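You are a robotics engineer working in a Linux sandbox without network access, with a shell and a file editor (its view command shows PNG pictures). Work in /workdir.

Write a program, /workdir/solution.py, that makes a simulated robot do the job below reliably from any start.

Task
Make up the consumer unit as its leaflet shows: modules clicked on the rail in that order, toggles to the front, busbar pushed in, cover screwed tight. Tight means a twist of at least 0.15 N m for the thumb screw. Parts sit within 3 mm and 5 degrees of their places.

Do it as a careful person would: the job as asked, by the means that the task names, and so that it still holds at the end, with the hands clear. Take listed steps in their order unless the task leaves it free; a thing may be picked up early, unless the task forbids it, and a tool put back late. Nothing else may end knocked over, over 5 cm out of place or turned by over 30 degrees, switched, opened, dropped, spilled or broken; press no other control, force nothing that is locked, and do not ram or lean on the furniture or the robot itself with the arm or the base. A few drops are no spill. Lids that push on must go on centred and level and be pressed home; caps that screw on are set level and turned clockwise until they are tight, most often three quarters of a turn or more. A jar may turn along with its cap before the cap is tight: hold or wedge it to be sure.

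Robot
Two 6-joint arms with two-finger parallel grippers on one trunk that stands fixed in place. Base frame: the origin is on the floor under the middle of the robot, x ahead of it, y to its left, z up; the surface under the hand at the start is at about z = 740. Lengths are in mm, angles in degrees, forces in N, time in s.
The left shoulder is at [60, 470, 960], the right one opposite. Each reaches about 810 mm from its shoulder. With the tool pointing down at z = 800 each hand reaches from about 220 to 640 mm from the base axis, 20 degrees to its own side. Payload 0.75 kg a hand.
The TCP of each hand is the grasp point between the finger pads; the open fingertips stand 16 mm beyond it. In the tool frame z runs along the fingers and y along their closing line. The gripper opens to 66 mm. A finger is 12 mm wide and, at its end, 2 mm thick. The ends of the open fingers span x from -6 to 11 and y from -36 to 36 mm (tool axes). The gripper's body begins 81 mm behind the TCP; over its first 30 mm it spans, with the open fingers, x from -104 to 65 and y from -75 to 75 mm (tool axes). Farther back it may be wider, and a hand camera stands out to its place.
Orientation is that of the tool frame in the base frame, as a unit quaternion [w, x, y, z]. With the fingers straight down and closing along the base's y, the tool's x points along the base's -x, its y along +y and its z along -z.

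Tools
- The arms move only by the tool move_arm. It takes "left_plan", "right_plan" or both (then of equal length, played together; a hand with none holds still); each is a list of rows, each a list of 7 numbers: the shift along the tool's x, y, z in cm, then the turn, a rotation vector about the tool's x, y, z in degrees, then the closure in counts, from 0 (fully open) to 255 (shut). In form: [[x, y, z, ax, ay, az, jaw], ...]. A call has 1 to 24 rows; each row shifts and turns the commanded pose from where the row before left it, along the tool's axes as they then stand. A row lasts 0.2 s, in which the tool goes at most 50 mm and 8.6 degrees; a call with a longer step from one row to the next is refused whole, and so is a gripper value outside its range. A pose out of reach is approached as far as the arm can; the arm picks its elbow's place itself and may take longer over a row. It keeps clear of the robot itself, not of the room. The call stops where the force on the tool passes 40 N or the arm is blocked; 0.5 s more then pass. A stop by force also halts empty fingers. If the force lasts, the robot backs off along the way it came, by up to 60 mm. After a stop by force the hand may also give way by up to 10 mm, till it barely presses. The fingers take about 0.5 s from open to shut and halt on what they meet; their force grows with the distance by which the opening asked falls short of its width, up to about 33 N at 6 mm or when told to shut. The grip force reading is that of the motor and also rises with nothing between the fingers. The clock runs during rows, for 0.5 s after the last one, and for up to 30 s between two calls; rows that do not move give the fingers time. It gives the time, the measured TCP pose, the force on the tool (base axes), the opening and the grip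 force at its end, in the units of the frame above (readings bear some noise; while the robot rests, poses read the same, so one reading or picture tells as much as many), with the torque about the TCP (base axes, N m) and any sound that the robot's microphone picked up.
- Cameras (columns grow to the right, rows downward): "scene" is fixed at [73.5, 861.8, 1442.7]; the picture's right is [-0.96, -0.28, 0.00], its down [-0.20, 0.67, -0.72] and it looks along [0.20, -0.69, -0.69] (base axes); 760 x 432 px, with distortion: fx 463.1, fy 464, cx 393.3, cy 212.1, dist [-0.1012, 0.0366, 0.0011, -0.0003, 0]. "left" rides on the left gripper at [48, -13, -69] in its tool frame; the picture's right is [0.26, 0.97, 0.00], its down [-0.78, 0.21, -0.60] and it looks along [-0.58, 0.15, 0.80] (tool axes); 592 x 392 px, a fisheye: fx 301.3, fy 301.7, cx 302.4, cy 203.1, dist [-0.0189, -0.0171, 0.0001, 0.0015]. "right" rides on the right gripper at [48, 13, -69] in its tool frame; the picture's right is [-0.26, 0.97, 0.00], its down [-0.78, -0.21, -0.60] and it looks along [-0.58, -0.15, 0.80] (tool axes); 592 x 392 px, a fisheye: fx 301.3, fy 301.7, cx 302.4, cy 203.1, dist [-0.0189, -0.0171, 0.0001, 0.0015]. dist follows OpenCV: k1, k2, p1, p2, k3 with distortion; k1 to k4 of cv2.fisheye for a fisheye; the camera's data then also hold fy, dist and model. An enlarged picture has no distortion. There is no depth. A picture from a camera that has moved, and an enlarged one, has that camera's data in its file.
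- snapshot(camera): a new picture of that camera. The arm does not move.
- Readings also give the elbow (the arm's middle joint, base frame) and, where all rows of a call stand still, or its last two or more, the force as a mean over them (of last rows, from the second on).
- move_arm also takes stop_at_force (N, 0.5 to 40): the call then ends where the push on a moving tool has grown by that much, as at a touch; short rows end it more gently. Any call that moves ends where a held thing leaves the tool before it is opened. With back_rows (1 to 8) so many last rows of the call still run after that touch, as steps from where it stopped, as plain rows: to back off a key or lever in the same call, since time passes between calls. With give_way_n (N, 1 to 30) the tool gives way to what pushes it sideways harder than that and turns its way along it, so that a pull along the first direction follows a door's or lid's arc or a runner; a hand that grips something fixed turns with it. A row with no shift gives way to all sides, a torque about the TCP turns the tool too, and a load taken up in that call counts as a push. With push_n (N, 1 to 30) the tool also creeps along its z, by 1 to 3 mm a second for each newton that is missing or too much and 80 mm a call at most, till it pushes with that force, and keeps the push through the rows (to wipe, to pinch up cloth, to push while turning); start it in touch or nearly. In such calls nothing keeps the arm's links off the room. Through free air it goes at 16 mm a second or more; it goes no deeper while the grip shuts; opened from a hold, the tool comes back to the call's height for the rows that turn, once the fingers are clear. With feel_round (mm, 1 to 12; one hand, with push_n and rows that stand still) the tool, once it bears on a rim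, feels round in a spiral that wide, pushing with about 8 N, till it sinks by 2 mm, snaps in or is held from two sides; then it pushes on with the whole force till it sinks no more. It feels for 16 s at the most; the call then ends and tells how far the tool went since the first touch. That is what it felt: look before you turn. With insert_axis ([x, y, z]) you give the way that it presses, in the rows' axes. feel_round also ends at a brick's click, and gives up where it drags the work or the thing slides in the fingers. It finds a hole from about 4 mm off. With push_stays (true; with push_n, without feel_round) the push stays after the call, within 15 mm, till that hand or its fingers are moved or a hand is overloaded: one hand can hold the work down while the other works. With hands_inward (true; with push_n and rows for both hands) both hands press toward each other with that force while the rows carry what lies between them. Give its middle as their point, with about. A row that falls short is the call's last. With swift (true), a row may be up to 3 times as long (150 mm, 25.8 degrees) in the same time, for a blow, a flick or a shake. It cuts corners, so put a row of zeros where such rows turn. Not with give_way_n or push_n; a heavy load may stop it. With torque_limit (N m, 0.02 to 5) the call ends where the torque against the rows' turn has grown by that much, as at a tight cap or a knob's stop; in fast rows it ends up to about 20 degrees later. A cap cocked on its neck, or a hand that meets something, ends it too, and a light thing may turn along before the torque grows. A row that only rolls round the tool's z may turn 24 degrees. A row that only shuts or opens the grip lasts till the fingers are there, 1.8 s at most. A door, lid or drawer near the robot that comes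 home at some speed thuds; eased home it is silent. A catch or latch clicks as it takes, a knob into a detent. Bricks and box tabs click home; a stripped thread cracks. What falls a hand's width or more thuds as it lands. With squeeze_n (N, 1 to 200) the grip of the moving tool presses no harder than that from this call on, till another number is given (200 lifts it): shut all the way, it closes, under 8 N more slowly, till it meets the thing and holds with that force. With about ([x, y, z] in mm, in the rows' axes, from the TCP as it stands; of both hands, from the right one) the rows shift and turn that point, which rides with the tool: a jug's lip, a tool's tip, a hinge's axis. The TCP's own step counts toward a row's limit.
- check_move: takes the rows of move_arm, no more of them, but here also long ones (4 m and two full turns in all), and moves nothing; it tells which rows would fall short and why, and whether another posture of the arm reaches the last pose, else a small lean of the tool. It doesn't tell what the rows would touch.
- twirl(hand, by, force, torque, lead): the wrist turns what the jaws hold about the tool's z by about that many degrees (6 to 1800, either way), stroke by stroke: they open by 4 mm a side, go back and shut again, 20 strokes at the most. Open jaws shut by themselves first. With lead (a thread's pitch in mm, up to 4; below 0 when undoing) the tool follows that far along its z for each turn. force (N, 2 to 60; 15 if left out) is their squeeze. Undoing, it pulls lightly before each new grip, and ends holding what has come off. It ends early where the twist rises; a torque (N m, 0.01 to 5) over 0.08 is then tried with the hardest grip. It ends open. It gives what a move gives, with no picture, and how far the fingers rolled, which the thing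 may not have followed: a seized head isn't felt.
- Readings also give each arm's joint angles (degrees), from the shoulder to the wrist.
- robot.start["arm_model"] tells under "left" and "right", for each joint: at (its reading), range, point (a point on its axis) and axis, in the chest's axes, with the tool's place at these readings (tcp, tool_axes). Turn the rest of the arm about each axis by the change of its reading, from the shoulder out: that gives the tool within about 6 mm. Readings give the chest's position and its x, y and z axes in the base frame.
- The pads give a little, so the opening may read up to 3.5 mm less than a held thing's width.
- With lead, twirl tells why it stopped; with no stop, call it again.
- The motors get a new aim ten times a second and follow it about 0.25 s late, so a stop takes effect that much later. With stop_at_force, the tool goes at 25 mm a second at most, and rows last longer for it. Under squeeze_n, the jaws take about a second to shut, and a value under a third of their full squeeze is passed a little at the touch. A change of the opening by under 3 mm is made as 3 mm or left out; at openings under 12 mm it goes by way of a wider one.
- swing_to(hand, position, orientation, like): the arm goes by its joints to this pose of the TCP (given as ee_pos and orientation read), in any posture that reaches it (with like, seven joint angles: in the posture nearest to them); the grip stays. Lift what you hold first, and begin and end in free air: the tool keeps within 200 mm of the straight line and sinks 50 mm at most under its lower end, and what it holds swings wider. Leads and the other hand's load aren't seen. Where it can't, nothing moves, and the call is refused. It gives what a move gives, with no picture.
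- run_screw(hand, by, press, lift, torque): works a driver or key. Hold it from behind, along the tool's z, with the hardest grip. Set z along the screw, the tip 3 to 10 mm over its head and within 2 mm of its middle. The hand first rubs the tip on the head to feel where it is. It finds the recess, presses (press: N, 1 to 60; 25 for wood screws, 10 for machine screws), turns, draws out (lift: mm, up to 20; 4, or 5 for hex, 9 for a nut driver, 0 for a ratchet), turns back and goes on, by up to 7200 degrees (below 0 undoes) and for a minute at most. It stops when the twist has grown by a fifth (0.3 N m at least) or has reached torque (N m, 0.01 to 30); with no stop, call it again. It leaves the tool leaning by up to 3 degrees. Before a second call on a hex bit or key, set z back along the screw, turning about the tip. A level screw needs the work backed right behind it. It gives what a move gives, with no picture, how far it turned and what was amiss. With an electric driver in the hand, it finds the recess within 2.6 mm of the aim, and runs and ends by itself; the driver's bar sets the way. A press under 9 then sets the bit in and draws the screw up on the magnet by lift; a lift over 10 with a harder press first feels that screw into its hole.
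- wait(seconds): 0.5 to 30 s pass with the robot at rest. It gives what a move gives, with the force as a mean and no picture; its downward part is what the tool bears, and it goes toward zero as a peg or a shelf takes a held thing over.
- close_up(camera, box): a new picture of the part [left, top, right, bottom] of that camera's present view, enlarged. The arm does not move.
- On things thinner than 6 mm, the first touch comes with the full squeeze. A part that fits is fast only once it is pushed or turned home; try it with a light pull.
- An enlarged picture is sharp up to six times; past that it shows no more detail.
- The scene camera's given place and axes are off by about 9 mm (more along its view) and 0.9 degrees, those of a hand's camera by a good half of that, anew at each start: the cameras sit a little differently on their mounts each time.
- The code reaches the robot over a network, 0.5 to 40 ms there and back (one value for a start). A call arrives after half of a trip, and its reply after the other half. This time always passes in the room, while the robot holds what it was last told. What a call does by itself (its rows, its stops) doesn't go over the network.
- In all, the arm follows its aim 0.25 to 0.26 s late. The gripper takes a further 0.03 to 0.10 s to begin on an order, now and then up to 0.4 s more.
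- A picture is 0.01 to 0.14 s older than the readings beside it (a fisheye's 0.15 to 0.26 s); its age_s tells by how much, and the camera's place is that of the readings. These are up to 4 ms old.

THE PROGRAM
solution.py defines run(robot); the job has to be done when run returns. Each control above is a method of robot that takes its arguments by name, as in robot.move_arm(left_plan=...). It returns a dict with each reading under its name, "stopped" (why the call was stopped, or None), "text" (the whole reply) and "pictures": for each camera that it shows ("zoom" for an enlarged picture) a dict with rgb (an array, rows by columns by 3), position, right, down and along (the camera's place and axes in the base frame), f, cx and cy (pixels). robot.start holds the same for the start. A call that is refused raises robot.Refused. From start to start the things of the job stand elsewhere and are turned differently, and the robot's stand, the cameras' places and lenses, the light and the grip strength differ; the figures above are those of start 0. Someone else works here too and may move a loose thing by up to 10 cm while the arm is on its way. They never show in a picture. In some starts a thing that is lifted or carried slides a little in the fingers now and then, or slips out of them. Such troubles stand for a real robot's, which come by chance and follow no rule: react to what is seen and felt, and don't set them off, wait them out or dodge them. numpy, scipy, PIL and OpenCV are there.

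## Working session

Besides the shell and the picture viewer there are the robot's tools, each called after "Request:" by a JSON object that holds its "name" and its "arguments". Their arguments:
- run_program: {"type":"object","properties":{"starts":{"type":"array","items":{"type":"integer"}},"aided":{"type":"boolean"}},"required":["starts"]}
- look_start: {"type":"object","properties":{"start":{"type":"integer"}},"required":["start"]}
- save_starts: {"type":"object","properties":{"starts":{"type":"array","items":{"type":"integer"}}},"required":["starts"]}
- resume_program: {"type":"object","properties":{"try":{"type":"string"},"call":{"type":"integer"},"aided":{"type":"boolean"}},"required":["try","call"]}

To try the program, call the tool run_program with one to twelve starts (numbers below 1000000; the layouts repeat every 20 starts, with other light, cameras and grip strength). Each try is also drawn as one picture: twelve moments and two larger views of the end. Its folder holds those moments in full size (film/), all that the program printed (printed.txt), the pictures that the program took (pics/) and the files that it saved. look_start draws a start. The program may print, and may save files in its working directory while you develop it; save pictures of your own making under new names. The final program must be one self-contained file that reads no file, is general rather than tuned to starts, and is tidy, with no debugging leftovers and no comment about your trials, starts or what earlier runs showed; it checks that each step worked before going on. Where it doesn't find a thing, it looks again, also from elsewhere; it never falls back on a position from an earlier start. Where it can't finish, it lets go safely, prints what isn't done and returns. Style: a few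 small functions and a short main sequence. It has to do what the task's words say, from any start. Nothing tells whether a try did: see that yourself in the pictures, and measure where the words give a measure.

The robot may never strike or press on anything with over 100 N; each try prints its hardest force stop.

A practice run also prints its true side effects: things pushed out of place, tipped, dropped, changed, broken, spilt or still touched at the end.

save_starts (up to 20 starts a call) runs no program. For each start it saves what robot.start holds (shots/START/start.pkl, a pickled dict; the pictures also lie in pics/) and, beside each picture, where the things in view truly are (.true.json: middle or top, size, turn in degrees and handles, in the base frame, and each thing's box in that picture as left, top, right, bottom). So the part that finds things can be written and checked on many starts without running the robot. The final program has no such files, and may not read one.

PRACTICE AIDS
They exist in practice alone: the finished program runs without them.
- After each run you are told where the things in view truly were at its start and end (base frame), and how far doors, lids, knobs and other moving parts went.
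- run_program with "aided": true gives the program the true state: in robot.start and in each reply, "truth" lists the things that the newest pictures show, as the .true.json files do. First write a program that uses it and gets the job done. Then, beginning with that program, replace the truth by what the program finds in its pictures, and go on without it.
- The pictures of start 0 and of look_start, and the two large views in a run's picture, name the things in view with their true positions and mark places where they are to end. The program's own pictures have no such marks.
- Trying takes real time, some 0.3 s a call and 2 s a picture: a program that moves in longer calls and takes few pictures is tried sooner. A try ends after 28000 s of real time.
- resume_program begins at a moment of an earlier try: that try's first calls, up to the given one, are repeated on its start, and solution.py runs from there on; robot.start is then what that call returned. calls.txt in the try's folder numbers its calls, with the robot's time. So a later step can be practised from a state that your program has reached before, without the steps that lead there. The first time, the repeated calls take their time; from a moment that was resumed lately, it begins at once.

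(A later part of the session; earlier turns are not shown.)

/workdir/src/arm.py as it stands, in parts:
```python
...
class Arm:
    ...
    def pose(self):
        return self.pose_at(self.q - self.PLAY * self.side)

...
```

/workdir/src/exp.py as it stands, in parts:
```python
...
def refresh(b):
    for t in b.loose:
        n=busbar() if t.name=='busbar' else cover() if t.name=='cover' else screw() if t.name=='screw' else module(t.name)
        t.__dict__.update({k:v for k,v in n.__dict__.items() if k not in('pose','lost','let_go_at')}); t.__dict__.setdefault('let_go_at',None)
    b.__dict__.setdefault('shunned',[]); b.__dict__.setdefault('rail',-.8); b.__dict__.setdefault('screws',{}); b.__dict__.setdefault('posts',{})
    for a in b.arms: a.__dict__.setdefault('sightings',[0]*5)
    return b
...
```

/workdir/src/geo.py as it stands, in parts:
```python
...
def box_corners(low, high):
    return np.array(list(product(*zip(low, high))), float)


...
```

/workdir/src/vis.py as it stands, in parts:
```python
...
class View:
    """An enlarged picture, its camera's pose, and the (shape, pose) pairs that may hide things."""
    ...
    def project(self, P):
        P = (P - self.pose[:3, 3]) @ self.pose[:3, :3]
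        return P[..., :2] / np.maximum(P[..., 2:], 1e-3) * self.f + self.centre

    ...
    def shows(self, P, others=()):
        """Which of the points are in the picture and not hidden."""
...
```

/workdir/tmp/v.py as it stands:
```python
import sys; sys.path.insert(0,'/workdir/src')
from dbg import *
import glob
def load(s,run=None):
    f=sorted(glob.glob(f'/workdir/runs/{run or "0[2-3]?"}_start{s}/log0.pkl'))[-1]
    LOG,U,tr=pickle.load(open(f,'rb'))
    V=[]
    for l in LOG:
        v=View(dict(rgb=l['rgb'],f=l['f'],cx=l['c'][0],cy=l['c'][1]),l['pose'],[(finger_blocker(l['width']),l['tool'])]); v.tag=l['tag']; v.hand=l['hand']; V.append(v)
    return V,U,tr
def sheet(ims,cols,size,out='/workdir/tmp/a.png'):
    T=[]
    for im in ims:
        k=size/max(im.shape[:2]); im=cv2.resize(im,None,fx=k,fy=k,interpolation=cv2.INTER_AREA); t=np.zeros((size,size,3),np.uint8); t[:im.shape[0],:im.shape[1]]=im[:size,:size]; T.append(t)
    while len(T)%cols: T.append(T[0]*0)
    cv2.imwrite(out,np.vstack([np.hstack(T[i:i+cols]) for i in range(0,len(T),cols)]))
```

```bash
cd /workdir; cat src/vis.py src/calib.py
```

```text
from geo import *


# ---------------------------------------------------------------- pictures and edge fits

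class View:
    """An enlarged picture, its camera's pose, and the (shape, pose) pairs that may hide things."""

    def __init__(self, pic, pose, blockers=()):
        self.rgb = np.asarray(pic['rgb'])
        self.img = cv2.GaussianBlur(np.log(self.rgb.astype(np.float32) + 25), (0, 0), 0.8)
        self.f, self.centre = pic['f'], np.array([pic['cx'], pic['cy']])
        self.pose, self.blockers = pose, list(blockers)

    def project(self, P):
        P = (P - self.pose[:3, 3]) @ self.pose[:3, :3]
        return P[..., :2] / np.maximum(P[..., 2:], 1e-3) * self.f + self.centre

    def inside(self, uv):
        return ((uv > 3) & (uv < np.array(self.rgb.shape[1::-1]) - 4)).all(-1)

    def sample(self, uv):
        return cv2.remap(self.img, uv.astype(np.float32), None, cv2.INTER_LINEAR, borderMode=cv2.BORDER_REPLICATE)

    def shows(self, P, others=()):
        """Which of the points are in the picture and not hidden."""
        ok = self.inside(self.project(P))
        for shape, T in [*self.blockers, *others]:
            back = inv(T)
            ok[ok] = ~shape.hides(apply(back, P[ok]), apply(back, self.pose[:3, 3]), 0.6)
        return ok


class Shape:
    """Edge samples and solid boxes of a thing. Loops run anticlockwise as seen; their tone tells
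    whether the inside is darker (-1), brighter (+1), either (0), or by which colour it differs.
    Samples on a round face carry its normal and count only where they lie on the outline."""

    def __init__(self):
        self.P, self.D, self.N, self.tone = np.zeros((4, 0, 3))
        self.boxes = np.zeros((0, 2, 3))

    def add(self, P, D, tone, normal=0.0):
        self.P = np.r_[self.P, P]
        self.D = np.r_[self.D, np.broadcast_to(D, P.shape)]
        self.N = np.r_[self.N, np.broadcast_to(normal, P.shape)]
        self.tone = np.r_[self.tone, np.broadcast_to(tone if np.ndim(tone) else np.array([0.5, 0.5, 1]) * tone, P.shape)]

    def path(self, points, tone=0, step=2.5, normal=0.0):
        points = np.array(points, float)
            n = max(1, int(norm(b - a) / step))
            self.add(a + np.outer((np.arange(n) + 1) / (n + 1), b - a), unit_vector(b - a), tone, normal)

    def rect(self, x0, x1, y0, y1, z, tone=0, step=2.5):
        self.path([(x0, y0, z), (x1, y0, z), (x1, y1, z), (x0, y1, z), (x0, y0, z)], tone, step)

    def ring(self, x, y, z, r, tone=0, n=12):
        a = np.arange(n) * 2 * np.pi / n
        self.add(np.c_[x + r * np.cos(a), y + r * np.sin(a), z + 0 * a], np.c_[-np.sin(a), np.cos(a), 0 * a], tone)

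    def solid(self, x0, x1, y0, y1, z0, z1):
        self.boxes = np.r_[self.boxes, [np.sort([[x0, y0, z0], [x1, y1, z1]], axis=0)]]

    def block(self, x0, x1, y0, y1, z0, z1, tone=0, step=2.5):
        """A solid box with its top and upright edges."""
        self.solid(x0, x1, y0, y1, z0, z1)
        self.rect(*sorted([x0, x1]), *sorted([y0, y1]), z1, tone, step)
        for x in x0, x1:
            for y in y0, y1:
                self.path([(x, y, z0), (x, y, z1)], 0, step)

    def cylinder(self, r, z0, z1, step=1.5):
        for a in np.radians(np.arange(0, 360, 15)):
            x, y = r * np.cos(a), r * np.sin(a)
            self.path([(x, y, z0), (x, y, z1)], 0, step, np.array([x, y, 0]) / r)
            if x > 0.01 and y > 0.01:
                self.solid(-0.95 * x, 0.95 * x, -0.95 * y, 0.95 * y, z0, z1)

    def join(self, other, offset):
        """Takes in another shape that has been fixed to this one at an offset."""
        self.add(other.P + offset, other.D, other.tone, other.N)
        self.boxes = np.r_[self.boxes, other.boxes + offset]
        buried = ((self.P[:, None] > self.boxes[:, 0] + 0.2) & (self.P[:, None] < self.boxes[:, 1] - 0.2)).all(2).any(1)
        self.P, self.D, self.N, self.tone = (a[~buried] for a in (self.P, self.D, self.N, self.tone))

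    def solids(self):
        """The same shape without its edges."""
        bare = Shape()
        bare.boxes = self.boxes
        return bare

    def hides(self, P, eye, grow):
        """Which points lie behind one of the boxes, as seen from the eye."""
        ray = (eye - P)[:, None] + 1e-9
        a, b = (self.boxes[:, 0] - grow - P[:, None]) / ray, (self.boxes[:, 1] + grow - P[:, None]) / ray
        near, far = np.minimum(a, b).max(2), np.maximum(a, b).min(2)
        return ((near < far) & (far > 0) & (near < 1)).any(1)

    def seen_from(self, eye):
        """Which samples face the eye."""
        on_outline = np.abs((self.N * unit_vector(eye - self.P)).sum(1)) < 0.14
        return on_outline & ~self.hides(self.P, eye, -0.15)


def visible(view, shape, T, others):
    """Which samples of the shape at T the view shows."""
    ok = shape.seen_from(apply(inv(T), view.pose[:3, 3]))
    ok[ok] = view.shows(apply(T, shape.P[ok]), others)
    return ok


def edge_marks(view, shape, T, others, reach):
    """For each visible sample: its place on the shape, the edge's normal in the picture, and the
    places along that normal and the strengths of the three best edges within reach pixels."""
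    ok = visible(view, shape, T, others)
    uv = view.project(apply(T, shape.P))
    along = view.project(apply(T, shape.P + 0.5 * shape.D)) - uv
    length = norm(along, axis=1)
    ok &= length > 0.25 * np.median(length)
    if not ok.any():
        return np.zeros((0, 3)), np.zeros((0, 2)), np.zeros((0, 3)), np.zeros((0, 3))
    uv, along, tone = uv[ok], along[ok] / length[ok, None], shape.tone[ok, None]
    normal = np.c_[along[:, 1], -along[:, 0]]
    steps = np.arange(-reach - 2, reach + 3)
    line = uv[:, None] + steps[:, None] * normal[:, None]
    profile = sum(view.sample(line + s * along[:, None]) for s in (-2, 0, 2)) / 3
    slope = profile[:, 2:] - profile[:, :-2]
    size = norm(slope, axis=2)
    left, mid, right = size[:, :-2], size[:, 1:-1], size[:, 2:]
    strength = ((mid >= left) & (mid > right)) * mid ** 2 / (mid ** 2 + 0.06 ** 2) * (0.7 + np.minimum(mid, 0.3))
    strength = strength * np.where((slope[:, 1:-1] * tone).sum(2) < 0, 1 - np.abs(tone).max(2), 1)
    place = steps[2:-2] + 0.5 * (left - right) / np.minimum(left - 2 * mid + right, -1e-6)
    best = np.argsort(-strength / (1 + (steps[2:-2] / (2 * reach)) ** 2), axis=1)[:, :3]
    place = np.take_along_axis(place, best, 1) + (uv * normal).sum(1, keepdims=True)
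    return shape.P[ok], normal, place, np.take_along_axis(strength, best, 1)


def edge_rows(view, T, marks, sigma):
    """Soft matches of samples to their edges: miss in pixels, weight, and pixels per gap of T."""
    P, normal, place, strength = marks
    P = apply(T, P)
    now = (view.project(P) * normal).sum(1)
    miss = place - now[:, None]
    w = strength * np.exp(-0.5 * np.minimum((miss / sigma) ** 2, 60))
    total = w.sum(1)
    slope = np.stack([(view.project(P + 0.05 * e) * normal).sum(1) - now for e in np.eye(3)], 1) / 0.05
    return np.c_[(w * miss).sum(1) / (total + 1e-12), total / (total + 0.25),
                 slope, np.radians(np.cross(P - T[:3, 3], slope))]


def leeway(T, spread, frame=None):
    """The gaps of T that go with a spread in mm and degrees along and about a frame's axes, as columns."""
    frame = shift(*T[:3, 3]) if frame is None else frame
    A = np.kron(np.eye(2), frame[:3, :3])
    A[:3, 3:] = np.radians(np.cross(frame[:3, :3].T, T[:3, 3] - frame[:3, 3])).T
    return A * spread


def fit(sights, T, loose, reaches=(10, 5, 3), others=(), anchor=None):
    """Refines a pose T on the edges in (view, shape) pairs. It is drawn toward the anchor, the
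    less the more leeway it has. Gives the pose and the share of edges found."""
    anchor = T if anchor is None else anchor
    stiff = np.linalg.inv(loose @ loose.T)

    def rows(sigma):
        return np.vstack([edge_rows(view, T, m, sigma) for (view, _), m in zip(sights, marks)])

    for reach in reaches:
        marks = [edge_marks(view, shape, T, others, reach) for view, shape in sights]
        if sum(len(m[0]) for m in marks) < 15:
            return T, 0.0
        for sigma in np.geomspace(0.6 * reach, max(0.7, 0.2 * reach), 4):
            r = rows(sigma)
            weighed = r[:, 2:].T * r[:, 1] / (1.5 * sigma) ** 2 * min(1, 400 / reach / len(r))
            T = nudge(T, np.linalg.solve(weighed @ r[:, 2:] + stiff, weighed @ r[:, 0] + stiff @ gap(T, anchor)))
    return T, rows(0.9)[:, 1].mean() / 0.8 - 0.004 * gap(T, anchor) @ stiff @ gap(T, anchor)


def best_fit(view, shape, T, spread, frame=None, tries=12, others=()):
    """The best of several fits that start round T; a clearly good one ends the search. A fit
    gains nothing by hiding the shape."""
    loose, best, expected = leeway(T, spread, frame), (T, 0.0), visible(view, shape, T, others).sum()
    for i, step in enumerate(np.random.default_rng(0).normal(size=(tries, 6)) @ loose.T):
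        found, score = fit([(view, shape)], nudge(T, 0.8 * step * (i > 0)), loose, (20, 10, 5, 3), others, T)
        score *= min(1, visible(view, shape, found, others).sum() / (0.8 * expected + 1))
        best = max(best, (found, score), key=lambda r: r[1])
        if best[1] > 0.88:
            break
    return best
from arm import *


# ---------------------------------------------------------------- calibration

def measure_fingers(arm):
    """Finds where the camera truly sits on the hand, from the fingers' edges."""
    sights = []
    for width in 25, 66:
        arm.grip(width)
        view = arm.picture([150, 90, 450, 390])
        view.pose, view.blockers = arm.read_mount, []
        sights.append((view, finger_shape(arm.width)))
    spread = 7, 5, 8, 0.4, 0.4, 0.4
    T, score = fit(sights, best_fit(*sights[0], np.eye(4), spread, tries=200)[0], np.diag(spread), anchor=np.eye(4))
    arm.mount = inv(T) @ arm.read_mount
    return score


def outlooks(arm, target, height, rng):
    """Random tool poses, with their joint angles, that see the target from about that height, clear of the fingers."""
    ray = arm.mount[:3, :3] @ unit_vector(np.array([0, -0.33, 1]))
    for far in np.linspace(0, 1, 1500):
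        eye = target + rng.uniform(-1, 1, 3) * [110 + 100 * far, 90 + 600 * far, 35 + 50 * far] + [0, 0, height + 50 * far]
        T = down((0, 0, 0), rng.uniform(-110, 110))
        T = swing(T[:3, :3] @ ray, unit_vector(target - eye)) @ T
        T[:3, 3] = eye - apply(T, arm.mount[:3, 3])
        near = norm(T[:3, 3] - 200 * T[:3, 2] - arm.chain.points[1]) < 575
        q = arm.postures(T) if near and T[2, 2] < 0.6 * far - 0.8 and 240 < T[0, 3] < 480 else np.zeros(6)
        if q[2] > 35 and q[4] > 25 and abs(q[3]) < 70 and abs(q[5]) < 110:
            yield T, q


def varied_outlooks(arm, target, rng):
    """Five outlooks with postures as unlike as can be, in an order of short ways."""
    found = list(islice(outlooks(arm, target, 290, rng), 30))
    chosen = found[:1]
    while len(chosen) < min(5, len(found)):
        chosen.append(max(found, key=lambda a: min(norm((a[1] - b[1]) * [1, 1, 1, 1, 1, 0.6]) for b in chosen)))
    return [T for T, q in sorted(chosen, key=lambda a: a[1][5] * np.sign(-arm.q[5]))]


def overview(arm, target, rng):
    """Goes to a handy outlook and takes a wide picture of the target; gives a list that is empty where there is none."""
    found = list(islice(outlooks(arm, target, 360, rng), 12))
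    if found:
        arm.go(min(found, key=lambda a: norm(a[1] - arm.q) + 0.5 * norm((a[0] @ arm.mount)[:2, 3] - target[:2]))[0])
    return [arm.picture([130, 0, 470, 260]) for _ in found[:1]]


def solve_offsets(arms, T):
    """Sets the arms' joint offsets so that all their sightings agree on one level pose near T; the
    second arm's, made from afar, count less. Gives that pose and the worst miss."""
    spread = np.r_[np.tile(np.r_[1.5, 1, 1, 2.5, 2.5, 4, [0.7] * 3, [0.25] * 3], 2), 50, 50, 8, 10]

    def misses(x):
        for arm, own in zip(arms, x[:24].reshape(2, 12)):
            arm.offset, arm.flange = own[:6], nudge(np.eye(4), own[6:])
        level = nudge(T, np.r_[x[24:27], 0, 0, x[27]])
        gaps = [gap(level, arm.pose_at(q) @ S) / doubt for arm, doubt in zip(arms, (1, 1.5)) for q, S in arm.sightings]
        return level, np.array(gaps) / [0.7, 0.7, 0.7, 0.2, 0.2, 0.2]

    x = least_squares(lambda x: np.r_[misses(x)[1].ravel(), x / spread], np.zeros(28)).x
    level, miss = misses(x)
    return level, np.abs(miss).max()
```

```bash
cd /workdir; for n in 200 201 203 204 206 209 212 214 215 216 218 219; do echo == $n; grep -E "SEARCH.*missing \['|TROUBLE [^l]|ROOM|CAP" runs/046_start$n/dev.log | cut -c1-160; done; cat > tmp/case.py <<'E'
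from v import *
from exp import *
class R0:
    Refused=Exception
def case(no,k,run='046'):
    class U(pickle.Unpickler):
        def persistent_load(s,p): return R0()
    b,G,ev,seen=U(open(f'/workdir/runs/{run}_start{no}/case{k:02d}.pkl','rb')).load()
    G=[[View(dict(rgb=d['rgb'],f=d['f'],cx=d['c'][0],cy=d['c'][1]),d['pose'],d['blockers']) for d in g] for g in G]
    return refresh(b),G,ev,seen
def latest(seen):
    out={}
    for tr in seen:
        for t in tr: out[t['name'],t.get('id')]=t
    return out
if __name__=='__main__':
    b,G,ev,seen=case(int(sys.argv[1]),int(sys.argv[2]))
    print(len(seen)); print(seen[-1][:3])
    sheet([v.rgb[:,:,::-1] for g in G for v in g][:6],3,660)
E
cd tmp; python3 case.py 201 5
```

```text
== 200
TROUBLE the left arm was stopped: stopped in row 6 (left hand): the held thing left the tool; the commanded pose is now the measured one 421.1
SEARCH 5 [3] missing ['yellow'] cpu 39
SEARCH 6 [3, 5] missing ['yellow'] cpu 68
SEARCH 7 [6, 9] missing ['yellow'] cpu 49
SEARCH 8 [9, 14] missing ['yellow'] cpu 67
CAP click the blue module on
== 201
SEARCH 5 [3] missing ['blue'] cpu 37
SEARCH 6 [5, 3] missing ['blue', 'blank'] cpu 85
SEARCH 7 [10, 6] missing ['blue', 'blank'] cpu 72
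SEARCH 8 [14, 8] missing ['blue', 'blank'] cpu 121
TROUBLE no blue part was found 763.7
SEARCH 9 [5, 3] missing ['blue'] cpu 49
SEARCH 10 [10, 6] missing ['blue'] cpu 40
CAP click the blue module on
== 203
SEARCH 2 [6, 2] missing ['blue'] cpu 67
SEARCH 3 [11, 4] missing ['blue'] cpu 60
SEARCH 4 [16, 7] missing ['blue'] cpu 102
TROUBLE the blue part is not where it was 428.5
SEARCH 5 [3] missing ['blue'] cpu 44
SEARCH 6 [6, 2] missing ['blue'] cpu 67
CAP click the blue module on
== 204
SEARCH 2 [3] missing ['blue'] cpu 40
SEARCH 3 [4, 4] missing ['blue'] cpu 65
SEARCH 4 [8, 9] missing ['blue'] cpu 58
SEARCH 5 [12, 13] missing ['blue'] cpu 91
SEARCH 6 [4, 4] missing ['blue', 'blue'] cpu 65
SEARCH 7 [7, 8] missing ['blue', 'blue'] cpu 57
SEARCH 8 [11, 13] missing ['blue', 'blue'] cpu 117
TROUBLE no blue part was found 692.9
SEARCH 9 [3] missing ['blue'] cpu 39
SEARCH 10 [4, 4] missing ['blue'] cpu 48
SEARCH 11 [7, 8] missing ['blue'] cpu 38
CAP click the blue module on
== 206
TROUBLE the right arm was stopped: stopped in row 6 (right hand): the held thing left the tool; the commanded pose is now the measured one 672.8
TROUBLE the left arm was stopped: stopped in row 7 (left hand): the held thing left the tool; the commanded pose is now the measured one 876.9
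CAP click the green module on
== 209
SEARCH 1 [3] missing ['blue'] cpu 37
SEARCH 2 [5, 3] missing ['blue'] cpu 61
SEARCH 3 [10, 6] missing ['blue'] cpu 54
SEARCH 4 [14, 9] missing ['blue'] cpu 98
SEARCH 5 [5, 3] missing ['blue', 'blue'] cpu 67
SEARCH 6 [10, 6] missing ['blue', 'blue'] cpu 58
SEARCH 7 [15, 9] missing ['blue', 'blue'] cpu 124
TROUBLE no blue part was found 670.5
SEARCH 8 [3] missing ['blue', 'blue'] cpu 43
SEARCH 9 [5, 3] missing ['blue'] cpu 39
SEARCH 10 [10, 6] missing ['blue'] cpu 40
SEARCH 11 [14, 10] missing ['blue'] cpu 71
CAP click the blue module on
== 212
ROOM cover left [350.45 532.54 748.36  -0.     0.   -89.86] tool z [-0. -0. -1.] (11.5, 30, 0, True)
TROUBLE the black part is not where it was 344.6
SEARCH 3 [5, 3] missing ['black'] cpu 71
SEARCH 8 [5, 3] missing ['yellow'] cpu 41
SEARCH 9 [9, 6] missing ['yellow'] cpu 43
CAP click the yellow module on
== 214
SEARCH 3 [3] missing ['yellow'] cpu 36
SEARCH 4 [4, 4] missing ['yellow'] cpu 83
SEARCH 5 [7, 8] missing ['yellow'] cpu 46
SEARCH 6 [10, 11] missing ['yellow'] cpu 65
TROUBLE the left arm was stopped: stopped in row 2 (left hand): the force on the tool passed its limit at 42 N (the readings are from after the stop); the comma
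SEARCH 7 [4, 4] missing ['yellow'] cpu 47
SEARCH 8 [8, 8] missing ['yellow'] cpu 42
SEARCH 9 [12, 12] missing ['yellow'] cpu 68
CAP click the yellow module on
== 215
SEARCH 1 [3] missing ['blue'] cpu 33
SEARCH 4 [6, 2] missing ['yellow'] cpu 64
SEARCH 5 [12, 4] missing ['yellow'] cpu 61
CAP click the yellow module on
== 216
CAP click the yellow module on
== 218
TROUBLE no way to grip the blue part was found 611.1
SEARCH 5 [3, 5] missing ['blue'] cpu 56
TROUBLE the left arm was stopped: stopped in row 6 (left hand): the held thing left the tool; the commanded pose is now the measured one 767.7
CAP click the green module on
== 219
CAP click the green module on
3
[{'name': 'consumer unit', 'centre': [361.0, 275.0, 779.0], 'size': [250.0, 190.0, 60.0], 'yaw': -90.0, 'tilt': 0, 'foot_top_z': [749.0, 809.0]}, {'name': 'comb busbar', 'centre': [521.0, 337.0, 756.0], 'size': [130.0, 24.0, 14.0], 'yaw': -90.0, 'tilt': 0, 'foot_top_z': [749.0, 763.0]}, {'name': 'unit cover', 'centre': [372.0, 560.0, 778.0], 'size': [250.0, 190.0, 58.0], 'yaw': -90.0, 'tilt': 0, 'foot_top_z': [749.0, 806.0]}]
```

View /workdir/tmp/a.png

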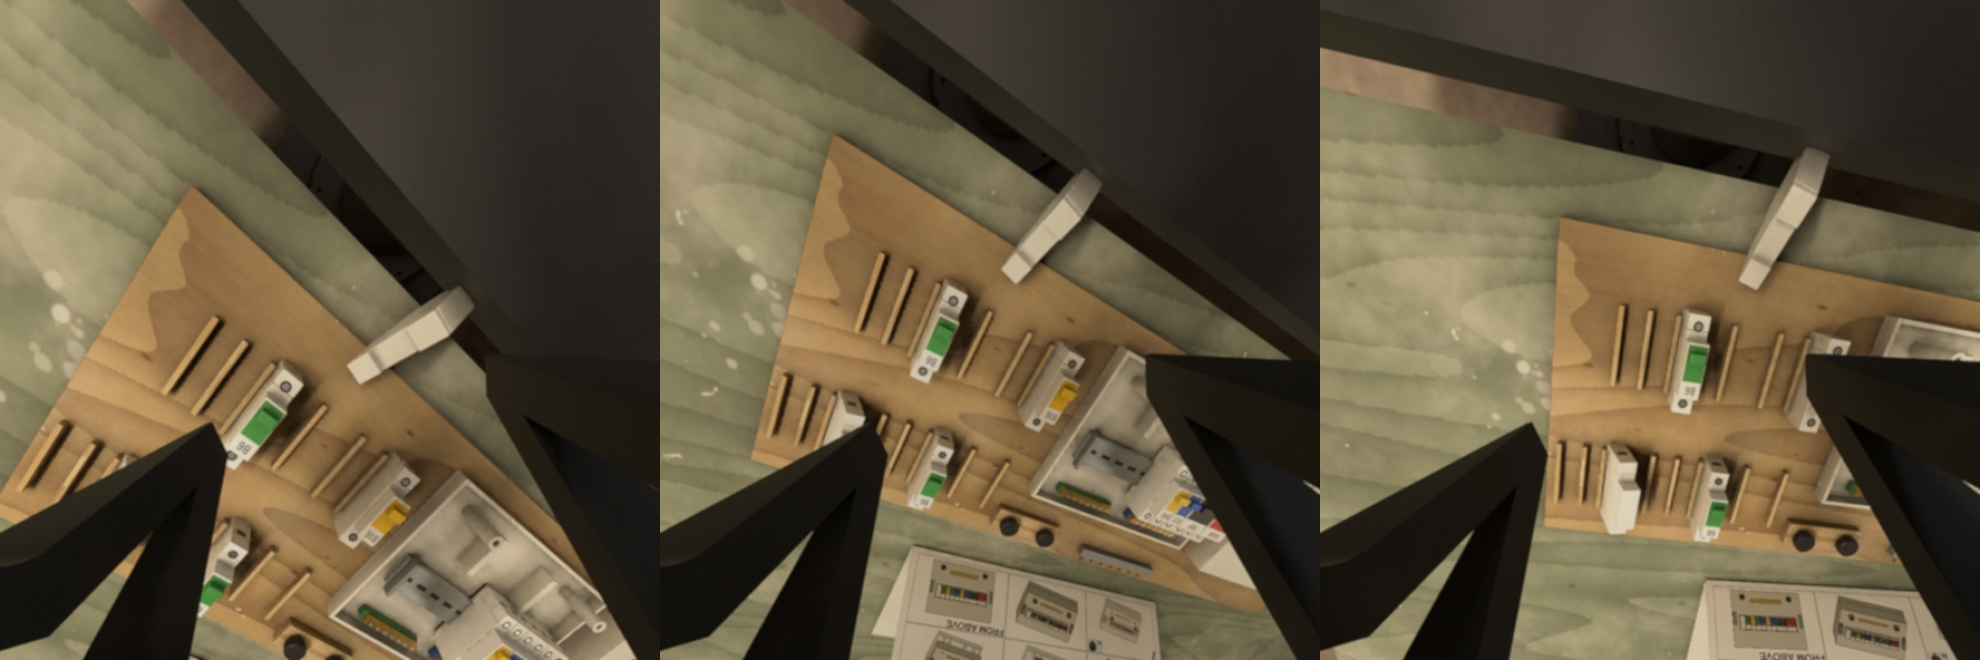

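```bash
cd /workdir/tmp; cat > miss.py <<'E'
from case import *
ims=[]
for no,k in [tuple(map(int,a.split(':'))) for a in sys.argv[1:]]:
    b,G,ev,seen=case(no,k); V=sum(G,[])
    names={}
    for tr in seen:
        for t in tr: names[t['name'],round(t['centre'][0]/15),round(t['centre'][1]/15)]=t
    odd=[t for t in names.values() if t['tilt']>4 or t['centre'][0]<235]
    print(no,k,[ (t['name'],t['centre'],t['yaw'],t['tilt']) for t in odd])
    if not odd: ims+=[v.rgb[:,:,::-1] for v in V[:3]]; continue
    t=odd[-1]; c=np.array(t['centre']); P=c+box_corners((-30,-30,-15),(30,30,15))
    VV=sorted(V,key=lambda v:-v.shows(P).mean()+norm(v.pose[:2,3]-c[:2])/2000)[:3]
    for v in (VV*3)[:3]:
        u=v.project(c); r=int(95*v.f/norm(v.pose[:3,3]-c)); im=cv2.getRectSubPix(np.ascontiguousarray(v.rgb[:,:,::-1]),(2*r,2*r),(float(u[0]),float(u[1])))
        im=cv2.resize(im,(330,330)); cv2.putText(im,f'{no}:{k}',(5,20),0,.6,(0,255,255),2); ims.append(im)
sheet(ims,6,330)
E
python3 miss.py 204:2 204:9 200:5 203:2 203:5 214:3 215:1 215:4 209:8 212:3 212:8 218:5
```

```text
204 2 [('blue breaker', [329.0, -32.0, 787.0], 96.0, 47)]
204 9 [('blue breaker', [328.0, -33.0, 786.0], 96.0, 46), ('blue breaker', [209.0, -77.0, 790.0], -172.0, 90)]
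200 5 [('yellow breaker', [322.0, 4.0, 788.0], -164.0, 90), ('thumb screw', [470.0, 35.0, 760.0], 147.0, 90)]
203 2 [('blue breaker', [401.0, 114.0, 770.0], 92.0, 90), ('blue breaker', [252.0, 294.0, 794.0], -89.0, 90), ('green breaker', [420.0, 66.0, 786.0], -89.0, 6)]
203 5 [('blue breaker', [402.0, 115.0, 860.0], 127.0, 91), ('blue breaker', [252.0, 294.0, 794.0], -89.0, 90), ('green breaker', [420.0, 66.0, 786.0], -89.0, 6), ('blue breaker', [216.0, 299.0, 786.0], -1.0, 22), ('blue breaker', [263.0, 295.0, 794.0], -90.0, 90)]
214 3 [('yellow breaker', [285.0, -52.0, 767.0], 12.0, 73), ('blue breaker', [329.0, -171.0, 787.0], -89.0, 28), ('yellow breaker', [330.0, -7.0, 786.0], -89.0, 16), ('thumb screw', [504.0, 10.0, 761.0], 79.0, 90)]
215 1 [('blue breaker', [337.0, 373.0, 799.0], -89.0, 16)]
215 4 [('yellow breaker', [329.0, -33.0, 776.0], 108.0, 121)]
209 8 [('blue breaker', [304.0, 70.0, 784.0], 180.0, 33), ('blue breaker', [222.0, 411.0, 9.0], 41.0, 90)]
212 3 [('unit cover', [348.0, 526.0, 869.0], -90.0, 5), ('black trip switch', [365.0, 282.0, 801.0], -90.0, 10)]
212 8 [('yellow breaker', [367.0, -40.0, 784.0], -154.0, 42), ('yellow breaker', [262.0, 208.0, 794.0], -90.0, 90)]
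218 5 [('blue breaker', [303.0, -65.0, 793.0], -91.0, 22), ('yellow breaker', [305.0, -43.0, 786.0], -91.0, 8)]
```

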